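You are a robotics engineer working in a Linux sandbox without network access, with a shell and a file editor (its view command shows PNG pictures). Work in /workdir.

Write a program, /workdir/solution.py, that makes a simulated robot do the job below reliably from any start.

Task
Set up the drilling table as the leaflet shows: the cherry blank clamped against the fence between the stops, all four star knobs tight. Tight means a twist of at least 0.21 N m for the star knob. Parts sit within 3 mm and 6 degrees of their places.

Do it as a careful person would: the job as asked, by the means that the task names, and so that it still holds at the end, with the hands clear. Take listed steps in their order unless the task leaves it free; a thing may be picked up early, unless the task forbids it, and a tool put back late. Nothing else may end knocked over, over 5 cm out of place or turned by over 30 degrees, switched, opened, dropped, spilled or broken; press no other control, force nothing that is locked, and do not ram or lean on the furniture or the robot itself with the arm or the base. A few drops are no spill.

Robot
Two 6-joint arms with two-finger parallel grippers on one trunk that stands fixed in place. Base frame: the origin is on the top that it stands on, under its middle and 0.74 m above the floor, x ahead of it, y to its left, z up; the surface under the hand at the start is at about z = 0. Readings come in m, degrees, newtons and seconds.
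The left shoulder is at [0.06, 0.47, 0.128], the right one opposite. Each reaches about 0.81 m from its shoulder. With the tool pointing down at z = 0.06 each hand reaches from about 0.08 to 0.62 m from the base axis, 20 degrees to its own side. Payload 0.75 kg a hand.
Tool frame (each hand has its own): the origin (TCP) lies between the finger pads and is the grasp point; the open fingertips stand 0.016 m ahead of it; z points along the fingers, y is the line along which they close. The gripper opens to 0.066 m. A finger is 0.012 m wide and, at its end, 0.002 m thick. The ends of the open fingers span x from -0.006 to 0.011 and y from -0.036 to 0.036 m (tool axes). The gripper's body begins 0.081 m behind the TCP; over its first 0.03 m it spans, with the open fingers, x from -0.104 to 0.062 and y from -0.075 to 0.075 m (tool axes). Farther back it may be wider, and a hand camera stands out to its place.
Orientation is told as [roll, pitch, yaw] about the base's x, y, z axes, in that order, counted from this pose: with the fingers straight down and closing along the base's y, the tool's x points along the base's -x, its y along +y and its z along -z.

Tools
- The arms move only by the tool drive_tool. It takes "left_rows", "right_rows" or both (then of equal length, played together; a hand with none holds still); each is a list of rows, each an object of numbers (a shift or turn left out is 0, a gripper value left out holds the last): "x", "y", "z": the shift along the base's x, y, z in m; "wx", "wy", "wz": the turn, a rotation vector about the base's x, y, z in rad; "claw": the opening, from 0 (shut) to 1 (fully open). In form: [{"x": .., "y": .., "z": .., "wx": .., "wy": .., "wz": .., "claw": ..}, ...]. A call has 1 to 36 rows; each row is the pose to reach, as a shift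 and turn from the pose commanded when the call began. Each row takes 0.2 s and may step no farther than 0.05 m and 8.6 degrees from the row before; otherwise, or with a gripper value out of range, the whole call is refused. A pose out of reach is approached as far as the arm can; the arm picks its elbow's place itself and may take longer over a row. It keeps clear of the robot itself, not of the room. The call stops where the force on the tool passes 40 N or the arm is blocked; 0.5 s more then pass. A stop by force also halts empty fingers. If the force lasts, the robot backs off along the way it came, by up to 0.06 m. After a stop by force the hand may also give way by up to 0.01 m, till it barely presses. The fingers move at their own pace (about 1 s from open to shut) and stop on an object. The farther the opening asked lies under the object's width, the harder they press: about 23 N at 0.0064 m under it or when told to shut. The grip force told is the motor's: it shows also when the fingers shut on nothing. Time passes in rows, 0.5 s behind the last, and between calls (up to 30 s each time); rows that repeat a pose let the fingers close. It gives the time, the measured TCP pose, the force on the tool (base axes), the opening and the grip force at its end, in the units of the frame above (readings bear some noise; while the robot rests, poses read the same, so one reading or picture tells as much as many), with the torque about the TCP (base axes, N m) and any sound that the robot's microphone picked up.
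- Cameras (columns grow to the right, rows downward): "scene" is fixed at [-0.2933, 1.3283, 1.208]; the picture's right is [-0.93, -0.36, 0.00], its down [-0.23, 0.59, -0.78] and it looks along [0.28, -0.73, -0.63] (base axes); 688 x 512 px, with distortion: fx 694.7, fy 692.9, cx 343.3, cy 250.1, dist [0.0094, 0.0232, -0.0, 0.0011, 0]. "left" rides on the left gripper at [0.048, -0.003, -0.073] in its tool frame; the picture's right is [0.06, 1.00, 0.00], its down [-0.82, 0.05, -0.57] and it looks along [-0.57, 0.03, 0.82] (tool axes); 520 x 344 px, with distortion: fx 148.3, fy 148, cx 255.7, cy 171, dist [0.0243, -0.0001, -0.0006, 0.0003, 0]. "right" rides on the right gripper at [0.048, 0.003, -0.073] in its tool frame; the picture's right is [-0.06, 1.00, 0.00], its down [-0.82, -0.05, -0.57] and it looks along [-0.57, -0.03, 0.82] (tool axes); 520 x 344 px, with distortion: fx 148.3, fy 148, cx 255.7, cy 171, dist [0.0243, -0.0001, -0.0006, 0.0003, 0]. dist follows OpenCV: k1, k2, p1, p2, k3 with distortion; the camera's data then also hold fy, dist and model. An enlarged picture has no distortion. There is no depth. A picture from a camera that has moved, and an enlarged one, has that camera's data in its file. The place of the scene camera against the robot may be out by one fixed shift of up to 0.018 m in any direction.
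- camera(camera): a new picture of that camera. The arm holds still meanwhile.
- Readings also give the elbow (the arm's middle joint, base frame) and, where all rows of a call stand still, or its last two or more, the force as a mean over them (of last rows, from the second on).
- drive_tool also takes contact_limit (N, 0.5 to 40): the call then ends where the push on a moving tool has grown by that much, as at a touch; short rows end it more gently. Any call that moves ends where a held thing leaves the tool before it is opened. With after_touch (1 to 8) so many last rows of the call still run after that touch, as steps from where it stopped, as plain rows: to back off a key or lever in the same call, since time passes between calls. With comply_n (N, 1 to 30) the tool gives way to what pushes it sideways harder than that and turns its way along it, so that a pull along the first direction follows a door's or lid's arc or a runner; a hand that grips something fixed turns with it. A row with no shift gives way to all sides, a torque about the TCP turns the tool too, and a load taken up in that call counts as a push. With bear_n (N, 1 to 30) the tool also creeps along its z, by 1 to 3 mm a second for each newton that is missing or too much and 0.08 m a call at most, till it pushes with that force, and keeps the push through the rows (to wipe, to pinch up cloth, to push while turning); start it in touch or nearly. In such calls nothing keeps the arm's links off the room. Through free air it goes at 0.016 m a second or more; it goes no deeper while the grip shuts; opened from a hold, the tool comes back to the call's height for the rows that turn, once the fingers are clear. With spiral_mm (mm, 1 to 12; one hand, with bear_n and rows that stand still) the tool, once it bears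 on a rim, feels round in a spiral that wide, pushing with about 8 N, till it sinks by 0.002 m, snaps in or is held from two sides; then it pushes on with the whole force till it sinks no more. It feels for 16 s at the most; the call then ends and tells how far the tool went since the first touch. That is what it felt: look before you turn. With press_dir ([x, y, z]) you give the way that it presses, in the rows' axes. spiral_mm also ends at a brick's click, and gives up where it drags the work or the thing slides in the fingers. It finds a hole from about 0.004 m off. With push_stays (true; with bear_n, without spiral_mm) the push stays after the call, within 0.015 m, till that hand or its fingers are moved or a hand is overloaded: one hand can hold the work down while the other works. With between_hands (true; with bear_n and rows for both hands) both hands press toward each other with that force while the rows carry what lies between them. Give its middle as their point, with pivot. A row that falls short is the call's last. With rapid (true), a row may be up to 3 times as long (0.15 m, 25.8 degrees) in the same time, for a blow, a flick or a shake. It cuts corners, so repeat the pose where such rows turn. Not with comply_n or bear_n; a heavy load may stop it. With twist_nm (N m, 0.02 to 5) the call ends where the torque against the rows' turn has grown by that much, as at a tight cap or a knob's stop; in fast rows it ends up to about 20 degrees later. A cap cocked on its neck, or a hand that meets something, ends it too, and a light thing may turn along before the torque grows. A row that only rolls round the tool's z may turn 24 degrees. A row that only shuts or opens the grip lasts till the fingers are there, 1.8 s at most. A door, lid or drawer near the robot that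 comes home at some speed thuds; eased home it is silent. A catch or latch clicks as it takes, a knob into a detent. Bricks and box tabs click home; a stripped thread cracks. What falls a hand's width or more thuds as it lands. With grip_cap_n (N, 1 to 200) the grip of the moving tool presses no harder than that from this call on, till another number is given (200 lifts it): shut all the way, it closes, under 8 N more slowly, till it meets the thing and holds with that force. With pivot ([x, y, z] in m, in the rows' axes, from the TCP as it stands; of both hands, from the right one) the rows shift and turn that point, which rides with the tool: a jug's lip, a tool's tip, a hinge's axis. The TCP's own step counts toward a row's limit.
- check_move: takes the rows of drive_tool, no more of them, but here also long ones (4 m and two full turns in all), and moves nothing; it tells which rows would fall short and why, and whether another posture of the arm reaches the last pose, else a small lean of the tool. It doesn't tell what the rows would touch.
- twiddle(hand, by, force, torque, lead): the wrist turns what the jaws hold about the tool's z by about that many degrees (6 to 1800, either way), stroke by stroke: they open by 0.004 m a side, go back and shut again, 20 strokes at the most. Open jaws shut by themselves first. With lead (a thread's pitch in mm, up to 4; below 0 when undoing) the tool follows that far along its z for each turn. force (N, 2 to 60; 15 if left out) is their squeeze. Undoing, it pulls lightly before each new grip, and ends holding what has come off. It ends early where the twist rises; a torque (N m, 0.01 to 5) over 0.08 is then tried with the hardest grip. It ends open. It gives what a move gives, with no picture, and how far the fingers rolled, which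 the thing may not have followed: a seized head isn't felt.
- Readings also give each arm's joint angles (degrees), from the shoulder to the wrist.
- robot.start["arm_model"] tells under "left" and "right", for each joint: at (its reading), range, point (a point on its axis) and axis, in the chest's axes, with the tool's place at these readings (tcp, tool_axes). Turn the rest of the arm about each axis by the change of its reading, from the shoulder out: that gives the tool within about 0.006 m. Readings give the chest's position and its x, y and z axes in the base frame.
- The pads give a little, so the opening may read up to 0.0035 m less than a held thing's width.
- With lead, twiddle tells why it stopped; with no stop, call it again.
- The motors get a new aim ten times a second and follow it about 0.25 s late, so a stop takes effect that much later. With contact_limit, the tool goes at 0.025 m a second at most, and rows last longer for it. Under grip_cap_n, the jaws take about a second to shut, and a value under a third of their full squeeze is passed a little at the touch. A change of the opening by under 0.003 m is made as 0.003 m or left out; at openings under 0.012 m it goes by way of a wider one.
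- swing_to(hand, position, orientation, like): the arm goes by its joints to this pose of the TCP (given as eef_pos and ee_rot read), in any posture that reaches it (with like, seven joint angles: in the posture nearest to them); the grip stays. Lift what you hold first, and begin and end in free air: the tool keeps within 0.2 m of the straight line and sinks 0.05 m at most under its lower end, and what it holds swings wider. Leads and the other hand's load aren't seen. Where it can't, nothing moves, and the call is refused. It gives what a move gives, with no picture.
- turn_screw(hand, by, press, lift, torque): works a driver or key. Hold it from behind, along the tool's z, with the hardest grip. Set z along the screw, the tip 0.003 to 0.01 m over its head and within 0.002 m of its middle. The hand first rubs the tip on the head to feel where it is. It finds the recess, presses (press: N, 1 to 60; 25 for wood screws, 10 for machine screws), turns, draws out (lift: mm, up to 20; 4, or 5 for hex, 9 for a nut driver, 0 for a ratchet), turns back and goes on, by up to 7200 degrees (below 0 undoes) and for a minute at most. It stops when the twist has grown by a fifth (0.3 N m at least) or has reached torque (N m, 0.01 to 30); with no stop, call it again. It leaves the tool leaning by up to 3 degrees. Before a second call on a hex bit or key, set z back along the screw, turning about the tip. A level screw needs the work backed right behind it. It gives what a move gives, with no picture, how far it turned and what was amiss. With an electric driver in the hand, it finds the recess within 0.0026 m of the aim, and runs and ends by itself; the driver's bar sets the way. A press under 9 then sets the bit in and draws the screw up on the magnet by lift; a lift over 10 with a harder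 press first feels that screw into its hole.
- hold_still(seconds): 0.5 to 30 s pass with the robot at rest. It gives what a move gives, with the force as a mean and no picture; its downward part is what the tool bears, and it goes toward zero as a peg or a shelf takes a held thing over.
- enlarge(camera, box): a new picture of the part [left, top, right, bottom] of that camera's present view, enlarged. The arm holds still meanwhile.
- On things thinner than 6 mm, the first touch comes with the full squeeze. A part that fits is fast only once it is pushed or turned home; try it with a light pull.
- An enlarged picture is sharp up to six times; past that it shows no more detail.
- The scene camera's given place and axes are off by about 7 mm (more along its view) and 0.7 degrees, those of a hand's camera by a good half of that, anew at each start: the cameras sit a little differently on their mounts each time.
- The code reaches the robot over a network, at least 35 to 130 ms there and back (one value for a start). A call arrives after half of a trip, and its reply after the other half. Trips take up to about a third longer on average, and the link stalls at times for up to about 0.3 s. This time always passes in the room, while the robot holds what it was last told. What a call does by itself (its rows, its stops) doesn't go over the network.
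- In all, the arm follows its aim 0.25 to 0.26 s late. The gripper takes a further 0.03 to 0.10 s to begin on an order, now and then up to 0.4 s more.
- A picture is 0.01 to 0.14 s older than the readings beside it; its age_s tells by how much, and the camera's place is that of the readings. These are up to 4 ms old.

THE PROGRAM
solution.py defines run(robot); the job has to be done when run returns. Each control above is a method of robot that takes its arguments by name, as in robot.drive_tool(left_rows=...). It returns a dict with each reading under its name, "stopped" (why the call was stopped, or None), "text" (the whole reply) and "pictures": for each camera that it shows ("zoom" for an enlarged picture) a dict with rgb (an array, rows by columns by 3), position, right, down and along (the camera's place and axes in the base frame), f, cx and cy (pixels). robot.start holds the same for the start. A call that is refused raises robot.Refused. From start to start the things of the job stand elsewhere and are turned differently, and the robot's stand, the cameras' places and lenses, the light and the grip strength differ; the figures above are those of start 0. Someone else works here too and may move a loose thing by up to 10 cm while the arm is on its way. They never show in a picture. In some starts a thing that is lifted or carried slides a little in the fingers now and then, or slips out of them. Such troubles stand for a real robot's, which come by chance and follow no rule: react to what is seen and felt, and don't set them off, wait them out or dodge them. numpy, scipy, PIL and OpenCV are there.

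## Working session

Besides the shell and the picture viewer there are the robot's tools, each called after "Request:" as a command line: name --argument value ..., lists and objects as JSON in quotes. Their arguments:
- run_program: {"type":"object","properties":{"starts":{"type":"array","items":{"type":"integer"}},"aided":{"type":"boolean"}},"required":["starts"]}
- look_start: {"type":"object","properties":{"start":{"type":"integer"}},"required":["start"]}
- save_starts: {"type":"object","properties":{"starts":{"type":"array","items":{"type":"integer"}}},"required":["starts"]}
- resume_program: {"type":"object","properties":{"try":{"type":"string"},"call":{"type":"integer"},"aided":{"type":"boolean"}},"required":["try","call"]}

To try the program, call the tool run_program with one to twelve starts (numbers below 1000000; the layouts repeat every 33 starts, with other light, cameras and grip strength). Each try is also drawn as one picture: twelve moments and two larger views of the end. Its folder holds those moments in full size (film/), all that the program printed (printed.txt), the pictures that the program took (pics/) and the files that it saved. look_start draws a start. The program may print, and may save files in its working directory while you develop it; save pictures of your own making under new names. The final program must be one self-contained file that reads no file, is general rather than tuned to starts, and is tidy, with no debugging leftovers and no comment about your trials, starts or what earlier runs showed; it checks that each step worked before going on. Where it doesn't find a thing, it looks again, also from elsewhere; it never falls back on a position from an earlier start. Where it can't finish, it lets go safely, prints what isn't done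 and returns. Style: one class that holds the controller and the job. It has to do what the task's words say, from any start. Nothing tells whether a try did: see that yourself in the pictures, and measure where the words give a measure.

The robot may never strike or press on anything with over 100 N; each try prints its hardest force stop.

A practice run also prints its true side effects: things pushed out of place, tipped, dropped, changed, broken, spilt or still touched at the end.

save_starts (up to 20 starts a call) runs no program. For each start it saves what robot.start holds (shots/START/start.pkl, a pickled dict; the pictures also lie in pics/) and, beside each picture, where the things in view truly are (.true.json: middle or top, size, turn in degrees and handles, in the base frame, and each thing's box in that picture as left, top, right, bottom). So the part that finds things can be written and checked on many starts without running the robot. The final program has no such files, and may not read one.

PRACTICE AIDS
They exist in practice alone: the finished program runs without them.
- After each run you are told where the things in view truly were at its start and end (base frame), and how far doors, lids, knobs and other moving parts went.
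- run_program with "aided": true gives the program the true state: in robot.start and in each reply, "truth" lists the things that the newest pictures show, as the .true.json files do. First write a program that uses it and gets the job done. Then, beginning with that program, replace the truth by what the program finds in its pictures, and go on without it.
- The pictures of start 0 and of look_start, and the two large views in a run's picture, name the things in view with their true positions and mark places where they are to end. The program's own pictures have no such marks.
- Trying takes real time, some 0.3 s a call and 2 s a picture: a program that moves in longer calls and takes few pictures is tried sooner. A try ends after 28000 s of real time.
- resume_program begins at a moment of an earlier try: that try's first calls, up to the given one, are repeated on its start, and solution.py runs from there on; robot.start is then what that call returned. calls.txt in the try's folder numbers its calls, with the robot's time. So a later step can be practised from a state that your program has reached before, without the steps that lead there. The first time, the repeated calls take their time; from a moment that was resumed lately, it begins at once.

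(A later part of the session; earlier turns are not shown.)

```bash
cd /workdir && ls && wc -l src/* && cat mk.sh && cat src/00_head.py src/10_models.py
```

```text
__pycache__
dev
mk.sh
pics
runs
shots
solution.py
src
start0
v
  116 src/00_head.py
  189 src/10_models.py
  230 src/20_vision.py
  107 src/25_spot.py
  170 src/30_arm.py
  330 src/40_job.py
  203 src/50_pick.py
  154 src/60_knob.py
 1499 total
#!/bin/sh
cd /workdir
if [ -n "$2" ]; then python3 dev/resume.py $2 $3; S=dev/state.py; fi
if [ -n "$1" ]; then cat src/*.py dev/harness.py dev/trace.py $S dev/$1.py > solution.py; else cat src/*.py > solution.py; fi; python3 -m py_compile solution.py
"""Sets up the drilling table: insert, fence, knobs, stops, blank, risers, hold-down arms, knobs.

Every part is found, and every fit is aimed, by matching the edges of a small model of it to
the pictures of the hand cameras. The table serves as the target on which the arms calibrate
themselves. Poses are 4 x 4 matrices; lengths are in metres, except in the models' drawings.
"""
import cv2
import numpy as np
from scipy.linalg import block_diag
from scipy.ndimage import gaussian_filter1d
from scipy.spatial import ConvexHull
from scipy.spatial.transform import Rotation

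X, Y, Z = np.eye(3)
DEG = np.pi / 180
MM = 1e-3
DOWN = np.diag([-1.0, 1.0, -1.0, 1.0])      # the tool with its fingers straight down


class Record:
    """A bundle of named values."""

    def __init__(self, **values):
        vars(self).update(values)


# ---------------------------------------------------------------- poses

def shift(x=0.0, y=0.0, z=0.0):
    pose = np.eye(4)
    pose[:3, 3] = x, y, z
    return pose


def turn(axis, angle, about=(0.0, 0.0, 0.0)):
    pose = np.eye(4)
    pose[:3, :3] = cv2.Rodrigues(np.asarray(axis, float) * angle)[0]
    pose[:3, 3] = about - pose[:3, :3] @ about
    return pose


def flat(x, y, yaw=0.0, z=0.0):
    return shift(x, y, z) @ turn(Z, yaw)


def tool_pose(place, yaw, tilt=0.0):
    """The tool with its camera facing along yaw and its fingers tilted that way."""
    return shift(*place) @ turn(Z, yaw) @ turn(Y, -tilt) @ DOWN


def inverse(pose):
    back = np.eye(4)
    back[:3, :3] = pose[:3, :3].T
    back[:3, 3] = -pose[:3, :3].T @ pose[:3, 3]
    return back


def carry(pose, points):
    return np.asarray(points) @ pose[:3, :3].T + pose[:3, 3]


def from_vector(vector):
    """The pose of a shift and a rotation vector."""
    return shift(*vector[:3]) @ turn(vector[3:], 1.0)


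def to_vector(pose):
    return gap(np.eye(4), pose)


def gap(start, goal):
    """Shift and rotation vector, in base axes, that lead from one pose to another."""
    return np.concatenate([goal[:3, 3] - start[:3, 3], cv2.Rodrigues(goal[:3, :3] @ start[:3, :3].T)[0].ravel()])


def moved(pose, step):
    """The pose after a shift and a turn about its own origin, both in base axes."""
    result = turn(step[3:], 1.0) @ pose
    result[:3, 3] = pose[:3, 3] + step[:3]
    return result


def line(start, goal, stride):
    """Poses along the straight way from one pose to another, without the first."""
    step = gap(start, goal)
    count = int(max(norm(step[:3]) / stride, norm(step[3:]) / (6 * DEG))) + 1
    return [moved(start, share * step) for share in np.linspace(0, 1, count + 1)[1:]]


def raised(pose, height):
    return shift(z=height) @ pose


def heading(pose):
    return np.arctan2(pose[1, 0] - pose[0, 1], pose[0, 0] + pose[1, 1])


def lean(pose):
    return np.arccos(np.clip(pose[2, 2], -1, 1))


def wrap(angle, period=2 * np.pi):
    return (angle + period / 2) % period - period / 2


def unit(vectors):
    return vectors / np.maximum(np.linalg.norm(vectors, axis=-1, keepdims=True), 1e-12)


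def norm(vector):
    return float(np.linalg.norm(vector))


def doubt_of(shifts, turns):
    """The covariance of a pose from its spread in millimetres and in degrees."""
    return np.diag(np.square(np.r_[np.broadcast_to(shifts, 3) * MM, np.broadcast_to(turns, 3) * DEG]))


# ---------------------------------------------------------------- models, drawn in millimetres

EDGE_STEP = 1.0 * MM
# Red, green, blue, and how far the brightness may be off (as a logarithm).
BENCH, BLACK, HOLE, MASK = (112, 112, 112, 0.45), (28, 28, 28, 0.4), (14, 10, 8, 0.3), (20, 20, 20, 9.0)
BEIGE, POCKET, BLUE = (200, 192, 165, 0.1), (110, 105, 90, 1.0), (35, 90, 175, 0.7)
MAPLE, CHERRY, WALNUT = (235, 195, 140, 0.1), (190, 126, 86, 0.15), (122, 85, 68, 0.15)
FIBRE, RED, GREY = (145, 106, 72, 0.15), (190, 55, 42, 0.15), (70, 70, 72, 0.6)
STEEL, BRASS, PAPER = (140, 140, 140, 0.8), (95, 75, 30, 0.7), (225, 218, 212, 0.3)

TOP, TRACK, REAR, FRONT, PIN = 30, 70, 70, -45, 135.5     # table top, tracks, studs, fence pins
REAR_TIP, FRONT_TIP = 88.2, 78.4                          # tips of the studs


def solid(corners, colour):
    corners = np.asarray(corners, float) * MM
    middle = (corners.min(0) + corners.max(0)) / 2
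    return Record(planes=np.unique(ConvexHull(corners).equations.round(9), axis=0), corners=corners,
                  middle=middle, radius=np.linalg.norm(corners - middle, axis=1).max(), colour=colour)


def both(half, middle=0.0):
    return middle - half, middle + half


def box(xs, ys, zs, colour):
    return solid([(x, y, z) for x in xs for y in ys for z in zs], colour)


def circle(x, y, z, radius, count=24):
    angles = np.arange(count) * 2 * np.pi / count
    return np.c_[x + radius * np.cos(angles), y + radius * np.sin(angles), np.full(count, z)]


def rod(x, y, radius, zs, colour):
    return solid(np.vstack([circle(x, y, z, radius, 12) for z in zs]), colour)


def loop(corners):
    corners = np.asarray(corners, float)
    return list(zip(corners, np.roll(corners, -1, 0)))


def mirrored(half):
    return list(half) + [(-a, b) for a, b in half[::-1]]


def extruded(profile, axis, ends):
    """The edges of a profile that is drawn out along an axis."""
    first, last = (np.insert(np.asarray(profile, float), axis, end, 1) for end in ends)
    return loop(first) + loop(last) + list(zip(first, last))


def make_model(solids, lines=(), rods=(), holes=(), mass=0.0, **traits):
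    """Convex solids and points along their edges; rods and the mouths of holes stand upright."""
    lines, solids = list(lines), list(solids)
    for x, y, radius, low, high in rods:
        solids.append(solid(np.vstack([circle(x, y, low, radius, 12), circle(x, y, high - 1.2, radius, 12),
                                       circle(x, y, high, radius - 0.9, 12)]), STEEL))
    for x, y, z, radius in holes:
        solids.append(rod(x, y, radius, (z - 1, z + 0.02), HOLE))
        lines += loop(circle(x, y, z, radius))
    points, tangents = [np.empty((0, 3))], [np.empty((0, 3))]
    for start, end in np.array(lines, float) * MM:
        count = max(1, round(norm(end - start) / EDGE_STEP))
        points.append(start + ((np.arange(count) + 0.5) / count)[:, None] * (end - start))
        tangents.append(np.tile(unit(end - start), (count, 1)))
    corners = np.vstack([piece.corners for piece in solids])
    middle = (corners.min(0) + corners.max(0)) / 2
    return Record(solids=solids, points=np.vstack(points), tangents=np.vstack(tangents), rods=np.array(rods) * MM,
                  corners=corners, middle=middle, radius=np.linalg.norm(corners - middle, axis=1).max(), mass=mass, **traits)


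def table_model():
    xs, pocket, recess, inner, floor = both(110), both(28.7, 20), both(14.2, 20), TRACK - 10.5, TOP - 18
    half = [(28.7, 28.7), (14.2, 28.7), (14.2, 46.1)]
    cross = [(20 + x, y) for x, y in mirrored(half) + [(-x, -y) for x, y in mirrored(half)]]
    solids = [box(xs, both(170), (0, floor), POCKET), box((xs[0], pocket[0]), both(inner), (0, TOP), BEIGE),
              box((pocket[1], xs[1]), both(inner), (0, TOP), BEIGE)]
    lines = loop([(x, y, TOP) for x, y in mirrored([(109.8, -170), (109.8, 170)])])
    lines += loop([(x, y, TOP) for x, y in cross]) + loop([(x, y, floor) for x, y in cross])
    rods = []
    for side in (-1, 1):
        y, notch = side * TRACK, (side * 28.7, side * 46.1)
        solids += [box(xs, (side * (TRACK + 10.5), side * 170), (0, TOP), BEIGE),
                   box(pocket, (notch[1], side * inner), (0, TOP), BEIGE),
                   box((pocket[0], recess[0]), notch, (0, TOP), BEIGE), box((recess[1], pocket[1]), notch, (0, TOP), BEIGE),
                   box(xs, both(10.5, y), (0, TOP - 5.7), BEIGE), box(xs, both(10.5, y), (TOP - 5.7, TOP - 5.5), BLUE)]
        for edge in (-1, 1):
            solids.append(box(xs, (y + edge * 5, y + edge * 10.5), (TOP - 5.5, TOP), BLUE))
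            lines.append([(x, y + edge * 10.5, TOP) for x in xs])
        for x, tip in ((REAR, REAR_TIP), (FRONT, FRONT_TIP)):
            rods.append((x, y, 3.9, TOP - 5.5, tip))
            lines += loop(circle(x, y, tip, 3.0, 16))
    return make_model(solids, lines, rods, name="drilling table", symmetry=1, colour=BLUE, top=TOP,
                      patches=[(xs, both(10.5, side * TRACK)) for side in (-1, 1)])


def block_model(name, half_x, half_y, height, colour, **traits):
    return make_model([box(both(half_x), both(half_y), (0, height), colour)],
                      extruded(mirrored([(half_x, -half_y), (half_x, half_y)]), 2, (0, height)),
                      name=name, colour=colour, top=height, patches=[(both(half_x), both(half_y))], **traits)


def fence_model():
    xs = both(20)
    solids = [box(xs, both(165), (10, 45), MAPLE)] + [box(xs, (side * 15, side * 165), (0, 10), MAPLE) for side in (-1, 1)]
    return make_model(solids, extruded(mirrored([(15, 10), (15, 0), (165, 0), (165, 45)]), 0, xs),
                      rods=[(0, y, 3.9, 45, 57) for y in both(PIN)], holes=[(0, y, 45, 4.8) for y in both(TRACK)],
                      name="maple fence", symmetry=2, colour=MAPLE, top=45, patches=[(xs, both(165))],
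                      grips=[(90, 40, 0, 22)], mass=0.4)


def stop_model():
    ys = both(15)
    solids = [box(both(38), ys, (45, 58), RED)] + [box((side * 20.8, side * 38), ys, (0, 45), RED) for side in (-1, 1)]
    return make_model(solids, extruded(mirrored([(20.8, 45), (20.8, 0), (38, 0), (38, 58)]), 1, ys),
                      holes=[(0, 0, 58, 4.8)], name="stop block", symmetry=2, colour=RED, top=58,
                      patches=[(both(38), ys)], grips=[(0, 30, 0, 48)])


def riser_model():
    xs = both(20)
    solids = [box(xs, both(19), (5, 24), WALNUT), box(xs, both(4.55), (0, 5), WALNUT)]
    solids += [box(xs, (side * 11.4, side * 19), (24, 30), WALNUT) for side in (-1, 1)]
    profile = mirrored([(4.55, 0), (4.55, 5), (19, 5), (19, 30), (11.4, 30), (11.4, 24)])
    return make_model(solids, extruded(profile, 0, xs), holes=[(0, 0, 24, 4.65)], name="walnut riser", symmetry=2,
                      colour=WALNUT, top=30, patches=[(xs, both(19))], grips=[(0, 38, 0, 11), (90, 40, 0, 11)])


def clamp_model():
    body, nose = [(-20, 0), (50.3, 0), (50.3, 16), (-20, 16)], [(50.3, 0), (74, 0), (74, 6.3), (50.3, 15.8)]
    solids = [solid([(x, y, z) for x, z in profile for y in both(half)], BLUE) for profile, half in ((body, 11), (nose, 10.3))]
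    return make_model(solids, extruded(body, 1, both(11)) + extruded(nose, 1, both(10.3)), holes=[(0, 0, 16, 5.0)],
                      name="hold-down arm", symmetry=1, colour=BLUE, top=16, patches=[((-20, 74), both(11))],
                      grips=[(0, 22, 33, 4), (180, 22, 33, 4)])


def knob_model():
    star = circle(0, 0, 0, 1, 36)[:, :2] * np.tile([19, 17.8, 15.35, 14.35, 15.35, 17.8], 6)[:, None]
    lobes = [solid([(x, y, z) for x, y in [(0, 0), *np.roll(star, 3 - 6 * lobe, 0)[:7]] for z in (9.2, 21.2)], GREY)
             for lobe in range(6)]
    lines = loop([(x, y, 21.2) for x, y in star]) + loop([(x, y, 9.2) for x, y in star])
    return make_model(lobes + [rod(0, 0, 10.3, (0, 9.2), BRASS)], lines, holes=[(0, 0, 21.2, 4.8)], name="star knob",
                      symmetry=6, colour=GREY, top=21.2, grips=[(30, 32, 0, 6)])


def leaflet_model():
    profile = [(0, 0), (193, 0), (147, 265)]
    return make_model([solid([(x, y, z) for x, z in profile for y in both(210)], PAPER)],
                      loop([(0, -210, 0), (0, 210, 0), (147, 210, 265), (147, -210, 265)]), name="leaflet")


def stand_model():
    """The robot's mast and the pedestals of its arms."""
    solids = [rod(0, 0, 52, (0, 35), MASK), rod(0, 0, 34, (35, 100), MASK), rod(0, 0, 22, (100, 500), MASK)]
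    for y in both(470):
        solids += [rod(60, y, 105, (0, 8), BENCH), rod(60, y, 62, (0, 140), MASK)]
    return make_model(solids)


def finger_model(opening, margin=0.0):
    """Both fingers in the tool's frame; with a margin, as a mask that also covers their roots."""
    solids, lines = [], []
    for side in (-1, 1):
        def place(x, y, z):
            return np.array([x, side * (opening / MM / 2 + y), z])
        near, near_out, far = place(7.7, 0, 16.1), place(7.7, 2.1, 16.1), place(-2.2, 0, 16.1)
        back, shoulder = place(-26.3, 6.6, -52), place(18.1, 24.9, -36)
        corners = [near, near_out, far, place(-2.2, 2.1, 16.1), back, place(-26.3, 24.9, -52), shoulder, place(18.1, 5, -36)]
        if margin:
            root = [place(x, y, z) for x, z in ((18, -31), (28, -42), (28, -60), (-27, -52), (0, -80), (-27, -80)) for y in (4, 36)]
            solids += [solid([corner + way * margin for corner in piece for way in (X, -X, Y, -Y, Z)], MASK)
                       for piece in (corners, root)]
        else:
            solids.append(solid(corners, BLACK))
            lines += [(near, far), (far, far + 0.7 * (back - far)), (near_out, near_out + 0.6 * (shoulder - near_out))]
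    return make_model(solids, lines)


# A grip is the fingers' heading, the width between them, and their tips' x and z on the part.
TABLE, FENCE, STOP, RISER = table_model(), fence_model(), stop_model(), riser_model()
CLAMP, KNOB = clamp_model(), knob_model()
INSERT = block_model("backer insert", 27.9, 27.9, 17.8, FIBRE, symmetry=4, grips=[(0, 56, 0, 5)])
BLANK = block_model("cherry blank", 27.4, 119.5, 19, CHERRY, symmetry=2, grips=[(90, 55, 0, 5)], mass=0.14)
RACK, LEAFLET, STAND = block_model("rack", 70, 28, 11.5, FIBRE, symmetry=2), leaflet_model(), stand_model()
KIT = ((FENCE, 1), (BLANK, 1), (RACK, 1), (STOP, 2), (CLAMP, 2), (INSERT, 1), (RISER, 2), (KNOB, 4))
```

```bash
cd /workdir && cat src/20_vision.py src/25_spot.py
```

```text
# ---------------------------------------------------------------- matching models to pictures

CHANNELS = np.array([[1 / 3, 1 / 3, 1 / 3], [0.7, 0.0, -0.7], [0.4, -0.8, 0.4]], np.float32)


def make_view(picture, pose, balance=1.0):
    """A picture without distortion, as brightness and two colour channels, with its camera's pose."""
    rgb, f = np.ascontiguousarray(picture["rgb"]), picture["f"]
    centre, valid = np.array([picture["cx"], picture["cy"]], float), np.ones(rgb.shape[:2], np.uint8)
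    if "dist" in picture:
        lens = np.array([[f, 0, centre[0]], [0, picture["fy"], centre[1]], [0, 0, 1]])
        ideal = np.array([[f, 0, centre[0]], [0, f, centre[1]], [0, 0, 1]])
        maps = cv2.initUndistortRectifyMap(lens, np.asarray(picture["dist"], float), None, ideal,
                                           rgb.shape[1::-1], cv2.CV_32FC1)
        rgb = cv2.remap(rgb, *maps, cv2.INTER_CUBIC, borderMode=cv2.BORDER_REPLICATE)
        valid = cv2.remap(valid, *maps, cv2.INTER_NEAREST)
    rgb = (rgb * balance).astype(np.float32)
    return Record(rgb=rgb, image=rgb @ CHANNELS.T, f=f, centre=centre, size=np.array(rgb.shape[1::-1]),
                  valid=cv2.erode(valid, np.ones((9, 9), np.uint8), borderValue=0) > 0, pose=pose, slopes={},
                  reach=9.0, masks=[])


def project(view, points):
    """Pixels and depths of points."""
    local = carry(inverse(view.pose), points)
    depth = np.maximum(local[..., 2], 5 * MM)
    return view.f * local[..., :2] / depth[..., None] + view.centre, local[..., 2]


def rays(view, pixels):
    local = np.concatenate([(pixels - view.centre) / view.f, np.ones_like(pixels[..., :1])], -1)
    return unit(local @ view.pose[:3, :3].T)


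def inside(view, pixels):
    index = np.clip(pixels, 0, view.size - 1).astype(int)
    return view.valid[index[..., 1], index[..., 0]]


def sample(image, pixels):
    """Interpolated values at a rows x columns x 2 array of pixels."""
    return cv2.remap(image, pixels.astype(np.float32), None, cv2.INTER_LINEAR, borderMode=cv2.BORDER_REPLICATE)


def cast(bodies, origin, directions):
    """What rays meet first: distance, expected colour, doubt in its brightness, and which body."""
    count = len(directions)
    distance, owner = np.full(count, np.inf), np.full(count, -1)
    colour, doubt = np.tile(np.array(BENCH[:3], float), (count, 1)), np.full(count, BENCH[3])
    normal = np.tile(Z, (count, 1))
    for number, (model, pose) in enumerate(bodies):
        start, ways = carry(inverse(pose), origin), directions @ pose[:3, :3]
        offset = model.middle - start
        if not np.any(offset @ offset - (ways @ offset) ** 2 < model.radius ** 2):
            continue
        for piece in model.solids:
            offset = piece.middle - start
            near = np.flatnonzero(offset @ offset - (ways @ offset) ** 2 < piece.radius ** 2)
            if not len(near):
                continue
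            rate = ways[near] @ piece.planes[:, :3].T
            reach = -(piece.planes[:, :3] @ start + piece.planes[:, 3]) / np.where(rate == 0, 1e-12, rate)
            entries = np.where(rate < 0, reach, -np.inf)
            entry = entries.max(1)
            hit = (entry < np.where(rate >= 0, reach, np.inf).min(1)) & (entry > 0) & (entry < distance[near])
            near = near[hit]
            distance[near], owner[near] = entry[hit], number
            colour[near], doubt[near] = piece.colour[:3], piece.colour[3]
            normal[near] = piece.planes[entries[hit].argmax(1), :3] @ pose[:3, :3].T
    upward = np.clip(normal[:, 2], 0, 1)
    return Record(distance=distance, owner=owner, normal=normal, doubt=doubt + 0.3 * (1 - upward),
                  colour=colour * (0.45 + 0.55 * upward)[:, None])


def clearance(points, bodies):
    """How far the nearest of these points lies from the bodies, up to 3 cm; below zero inside one."""
    least = 30 * MM
    for model, pose in bodies:
        local = carry(inverse(pose), points)
        if np.linalg.norm(local - model.middle, axis=1).min() < model.radius + least:
            for piece in model.solids:
                least = min(least, (local @ piece.planes[:, :3].T + piece.planes[:, 3]).max(1).min())
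    return least


def tint(colour):
    """Colour without brightness."""
    channels = (np.asarray(colour, float) + 6) @ CHANNELS.T
    return channels[..., 1:] / channels[..., :1]


def visible_edges(view, bodies, others=(), spacing=4.0):
    """The edge points of bodies that the view shows, with the contrast to expect across each."""
    eye = view.pose[:3, 3]
    points, tangents, steps = [], [], []
    for model, pose in bodies:
        own, along = model.points, model.tangents
        local = carry(inverse(pose), eye)
        for x, y, radius, low, high in model.rods:
            side = unit(np.cross(Z, local - (x, y, 0))) * radius
            line = np.array([[x, y, z] for z in np.arange(low + EDGE_STEP / 2, high - 2 * MM, EDGE_STEP)])
            own = np.vstack([own, line + side, line - side])
            along = np.vstack([along, np.tile(Z, (2 * len(line), 1))])
        points.append(carry(pose, own))
        tangents.append(along @ pose[:3, :3].T)
        steps.append(np.arange(len(own)))
    points, tangents, steps = np.vstack(points), np.vstack(tangents), np.concatenate(steps)
    pixels, depth = project(view, points)
    run = project(view, points + EDGE_STEP * tangents)[0] - pixels
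    length = np.maximum(np.linalg.norm(run, axis=1), 1e-6)
    keep = (depth > 0.02) & inside(view, pixels) & (steps * 0.618034 % 1 < length / spacing)
    points, pixels, run = points[keep], pixels[keep], unit(run[keep])
    normals = np.c_[-run[:, 1], run[:, 0]]
    everything = list(bodies) + list(others) + view.masks
    reach = np.linalg.norm(points - eye, axis=1)
    seen = cast(everything, eye, unit(points - eye)).distance > reach - 0.8 * MM
    points, pixels, normals = points[seen], pixels[seen], normals[seen]
    ahead, behind = (cast(everything, eye, rays(view, pixels + side * normals)) for side in (1.5, -1.5))
    change = (ahead.colour - behind.colour) @ CHANNELS.T
    hue = tint(ahead.colour) - tint(behind.colour)
    ratio = np.abs(np.log(ahead.colour.mean(1) / behind.colour.mean(1)))
    sure = ratio > np.hypot(ahead.doubt, behind.doubt)
    coloured = np.linalg.norm(hue, axis=1) > 0.22
    contrast = np.where(coloured[:, None], np.c_[np.zeros(len(hue)), unit(hue)], X)
    contrast = unit(np.where(sure[:, None], unit(change) + 0.7 * coloured[:, None] * contrast, contrast))
    real = (ratio > 0.02) | coloured | (np.sum(ahead.normal * behind.normal, 1) < 0.95)
    real &= np.maximum(ahead.doubt, behind.doubt) < MASK[3]
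    return Record(points=points[real], pixels=pixels[real], normals=normals[real], contrast=contrast[real],
                  signed=(sure | coloured)[real])


def pixel_rates(view, points, normals, frame):
    """How fast edge points cross their edges in the picture as the frame shifts and turns."""
    local = carry(inverse(view.pose), points)
    across = np.c_[normals, -np.sum(normals * local[:, :2], 1) / local[:, 2]] * (view.f / local[:, 2:])
    across = across @ view.pose[:3, :3].T @ frame[:3, :3]
    return np.c_[across, np.cross(carry(inverse(frame), points), across)]


def edge_peaks(view, edges, reach):
    """Places and strengths (0 to 1) of the contrast steps on a line across each edge point."""
    offsets = np.arange(-reach - 2, reach + 3.0)
    lines = edges.pixels[:, None] + offsets[:, None] * edges.normals[:, None]
    along = (edges.normals[:, ::-1] * (1, -1))[:, None]
    profile = sum(sample(view.image, lines + side * along) for side in (-2, -1, 0, 1, 2)) / 5
    slope = np.einsum("nkc,nc->nk", gaussian_filter1d(profile, 0.9, axis=1, order=1), edges.contrast)
    slope = np.where(edges.signed[:, None], slope, np.abs(slope))
    before, here, after = slope[:, :-2], slope[:, 1:-1], slope[:, 2:]
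    peak = (here > before) & (here >= after) & (here > 1.0)
    places = offsets[1:-1] + np.where(peak, 0.5 * (before - after) / np.minimum(before - 2 * here + after, -1e-6), 0)
    return places, np.where(peak, here ** 2 / (here ** 2 + 3.0 ** 2), 0.0)


def refine(views, bodies, frame, doubt, others=(), start=np.eye(4), reaches=(8, 4, 3)):
    """Moves rigidly joined bodies onto their edges in the views.

    doubt is the covariance of their place, along and about the axes of frame. The result holds the
    move, the share of their edges that was found, and the doubt that remains.
    """
    total, prior = to_vector(inverse(frame) @ start @ frame), np.linalg.inv(doubt)
    result = Record(move=start, share=0.0, count=0, doubt=doubt)
    for reach in reaches:
        found = []
        for view in views:
            edges = visible_edges(view, [(model, result.move @ pose) for model, pose in bodies], others)
            if len(edges.points) >= 8:
                found.append((pixel_rates(view, edges.points, edges.normals, result.move @ frame),
                              *edge_peaks(view, edges, reach)))
        if not found:
            return Record(move=start, share=0.0, count=0, doubt=doubt)
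        rates, places, strengths = map(np.concatenate, zip(*found))
        rows, step = np.arange(len(places)), np.zeros(6)
        noise = 0.5 ** 2 * max(len(rows) / 25, 1)
        for width in np.geomspace(reach / 1.5, 0.8, 8):
            votes = strengths * np.exp(-0.5 * ((places - (rates @ step)[:, None]) / width) ** 2)
            best = votes.argmax(1)
            weights = votes[rows, best] / noise
            information = rates.T @ (weights[:, None] * rates) + prior
            step = np.linalg.solve(information, rates.T @ (weights * places[rows, best]) - prior @ total)
        total = to_vector(from_vector(total) @ from_vector(step))
        result = Record(move=frame @ from_vector(total) @ inverse(frame), share=float(votes[rows, best].mean()),
                        count=len(rows), doubt=np.linalg.inv(information))
    return result


def edge_scores(view, edges, pixels, blur):
    """How well the edges, drawn at each of many sets of pixels, lie on contrast in the view."""
    if blur not in view.slopes:
        smooth = cv2.GaussianBlur(view.image, (0, 0), blur)
        view.slopes[blur] = [cv2.Sobel(smooth, cv2.CV_32F, *way, scale=blur / 8) for way in ((1, 0), (0, 1))]
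    across, down = (np.einsum("hnc,nc->hn", sample(slope, pixels), edges.contrast) for slope in view.slopes[blur])
    slope = across * edges.normals[:, 0] + down * edges.normals[:, 1]
    stray = np.abs(across * edges.normals[:, 1] - down * edges.normals[:, 0])
    slope = np.maximum(np.where(edges.signed, slope, np.abs(slope)) - stray, 0)
    return np.mean(inside(view, pixels) * slope ** 2 / (slope ** 2 + 4.0 ** 2), 1)


def search(view, bodies, frame, doubt, others=(), keep=3):
    """The best few of many trial moves, drawn from the doubt and then from around the best."""
    edges = visible_edges(view, bodies, others)
    if len(edges.points) < 12:
        return []
    chosen = slice(None, None, len(edges.points) // 140 + 1)
    edges = Record(**{name: value[chosen] for name, value in vars(edges).items()})
    local = carry(inverse(frame), edges.points)
    spread = np.random.default_rng(0).standard_normal((1500, 6)) @ np.linalg.cholesky(doubt).T
    steps = 1.2 * spread
    for blur, narrowing in ((4.0, 0.35), (2.0, 0.0)):
        points = local @ Rotation.from_rotvec(steps[:, 3:]).as_matrix().transpose(0, 2, 1) + steps[:, None, :3]
        pixels = project(view, carry(frame, points))[0]
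        scores, found = edge_scores(view, edges, pixels, blur), []
        while len(found) < (2 * keep if narrowing else keep) and (not found or scores.max() > 0):
            found.append(scores.argmax())
            scores[np.linalg.norm(pixels - pixels[found[-1]], axis=2).mean(1) < 1.5 * blur] = 0
        steps = np.resize(steps[found], spread.shape) + narrowing * spread
    return [frame @ from_vector(step) @ inverse(frame) for step in steps[:len(found)]]


def match(views, bodies, frame, doubt, others=(), enough=0.8):
    """The best fit of the bodies within the doubt; the first view is the widest."""
    def merit(other):
        step = to_vector(inverse(frame) @ other.move @ frame)
        return other.share * min(other.count / max(fit.count, 30), 1) - 0.008 * step @ np.linalg.solve(doubt, step)

    fit = refine(views[:1], bodies, frame, doubt, others)
    if fit.share < enough:
        fit = max([fit] + [refine(views[:1], bodies, frame, doubt, others, start, (5, 3))
                           for start in search(views[0], bodies, frame, doubt, others)], key=merit)
    return refine(views, bodies, frame, doubt, others, fit.move) if len(views) > 1 else fit


# ---------------------------------------------------------------- finding things on the bench

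CELL = 2.5 * MM
GROUND = np.stack(np.meshgrid(np.arange(-0.22, 0.8, CELL), np.arange(-0.76, 0.76, CELL), [0.0], indexing="ij"), -1)[:, :, 0]


def hide(view, bodies):
    """Notes how far the view reaches before it meets these bodies."""
    pixels = np.stack(np.meshgrid(*(np.arange(2.0, side, 4) for side in view.size)), -1)
    reach = cast(bodies, view.pose[:3, 3], rays(view, pixels).reshape(-1, 3)).distance.reshape(pixels.shape[:2])
    view.reach = np.minimum(view.reach, reach.clip(0, 9)).astype(np.float32)


def seen_from_above(view, places):
    """The colours of these places in the view, and how well it shows each of them (0 to 1)."""
    pixels, depth = project(view, places)
    offsets = view.pose[:3, 3] - places
    distance = np.linalg.norm(offsets, axis=2)
    free = sample(cv2.erode(view.reach, None), pixels / 4 - 0.5) > distance - 4 * MM
    steep = offsets[..., 2] / distance
    return sample(view.rgb, pixels), ((depth > 0) & inside(view, pixels) & free & (steep > 0.55)) * steep ** 12


def likeness(model, colours):
    """How much each cell looks like the model's top, from 0 to 1. A knob is grey, so it is known by its dark hole."""
    if model is KNOB:
        light = np.log(np.maximum(colours.mean(2), 0) + 5)
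        ring = cv2.circle(np.zeros((9, 9), np.uint8), (4, 4), 4, 1)
        return np.clip((cv2.erode(light, ring) - light) / 0.6, 0, 1)
    tints = (tint(colours) @ (1, 1j)) / (tint(model.colour[:3]) @ (1, 1j))
    leeway = np.interp(colours.max(2), (200, 245), (7 * DEG, 30 * DEG))
    return np.exp(-0.5 * (np.angle(tints) / leeway) ** 2) * np.clip(np.abs(tints) * 3 - 0.7, 0, 1)


def footprint(model, yaw):
    """The cells under the model's top, and those of a band around it."""
    reach = int((norm(model.middle[:2]) + model.radius) / CELL) + 8
    steps = np.arange(-reach, reach + 1) * CELL / MM
    x, y = np.moveaxis(np.stack(np.meshgrid(steps, steps, indexing="ij"), -1) @ turn(Z, yaw)[:2, :2], -1, 0)
    if model is KNOB:
        masks = np.hypot(x, y) < 4, np.abs(np.hypot(x, y) - 28) < 5
    else:
        outside = np.min([np.max([xs[0] - x, x - xs[1], ys[0] - y, y - ys[1]], 0) for xs, ys in model.patches], 0)
        masks = outside < 0, np.abs(outside - 9) < 5
    return [(mask / mask.sum()).astype(np.float32) for mask in masks]


def stands_free(model, pose, others):
    core = model.middle + np.array([(0, 0, 0), X, -X, Y, -Y]) * 8 * MM
    return clearance(carry(pose, core), others) > 0


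def spot(views, model, ground, others, keep):
    """Where patches of the model's colour and outline lie on free ground, as (score, pose) pairs."""
    like, weight = np.zeros((2, *ground.shape[:2]), np.float32)
    for view in views:
        middle = ((view.pose[:2, 3] - ground[0, 0, :2]) / CELL).astype(int)
        window = tuple(slice(max(cell - 150, 0), cell + 150) for cell in middle)
        colours, shown = seen_from_above(view, ground[window] + model.top * MM * Z)
        if shown.any():
            like[window] += shown * likeness(model, colours)
            weight[window] += shown
    layers = like / np.maximum(weight, 1e-9), (weight > 0).astype(np.float32)
    period = 2 * np.pi / max(model.symmetry, 2)
    yaws = [0.0] if model is KNOB else np.arange(0, period, min(15 * DEG, 12 * MM / model.radius))
    scores = []
    for yaw in yaws:
        on_top, top_shown, on_band, band_shown = (cv2.filter2D(layer, -1, cells, borderType=cv2.BORDER_CONSTANT)
                                                  for cells in footprint(model, yaw) for layer in layers)
        scores.append((on_top / np.maximum(top_shown, 0.4) - on_band / np.maximum(band_shown, 0.4)) * top_shown.clip(0) ** 0.5)
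    scores, best = np.max(scores, 0), np.argmax(scores, 0)
    found = []
    while len(found) < keep and scores.max() > (0.12 if model is KNOB else 0.3):
        cell = np.unravel_index(scores.argmax(), scores.shape)
        pose = shift(*ground[cell]) @ turn(Z, yaws[best[cell]])
        free = stands_free(model, pose, others)
        if free:
            found.append((float(scores[cell]), pose))
        scores[np.linalg.norm(ground - ground[cell], axis=2) < (max(25 * MM, 0.8 * model.radius) if free else 10 * MM)] = 0
    return found


def ways_to_lie(model, pose):
    """The poses that share this one's outline but differ in their edges."""
    if model is KNOB:
        return [pose @ turn(Z, yaw * DEG) for yaw in (0, 15, 30, 45)]
    if model is RISER:
        upright = [flat(*carry(pose, model.middle)[:2], heading(pose) + yaw, pose[2, 3]) for yaw in (0, np.pi / 2)]
        return [pose] + [each @ turn(X, tilt * DEG, model.middle) for each in upright for tilt in (0, -20, 20)]
    return [pose, pose @ turn(Z, np.pi, model.middle)] if model.symmetry == 1 else [pose]


def identify(views, model, pose, doubt, others):
    """The way of lying that fits the views best, as a fit that also holds the pose."""
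    fits = []
    for each in ways_to_lie(model, pose):
        fits.append(match(views, [(model, each)], each @ shift(*model.middle), doubt, others))
        fits[-1].pose = fits[-1].move @ each
    return max(fits, key=lambda fit: fit.share)


def best_views(views, model, pose):
    """The views in the order of how much they show of a thing, and from how near."""
    corners = carry(pose, model.corners[::len(model.corners) // 40 + 1] * (1, 1, 0) + model.top * MM * Z)[None]
    return sorted(views, key=lambda view: -np.mean(seen_from_above(view, corners)[1] ** 0.1))
```

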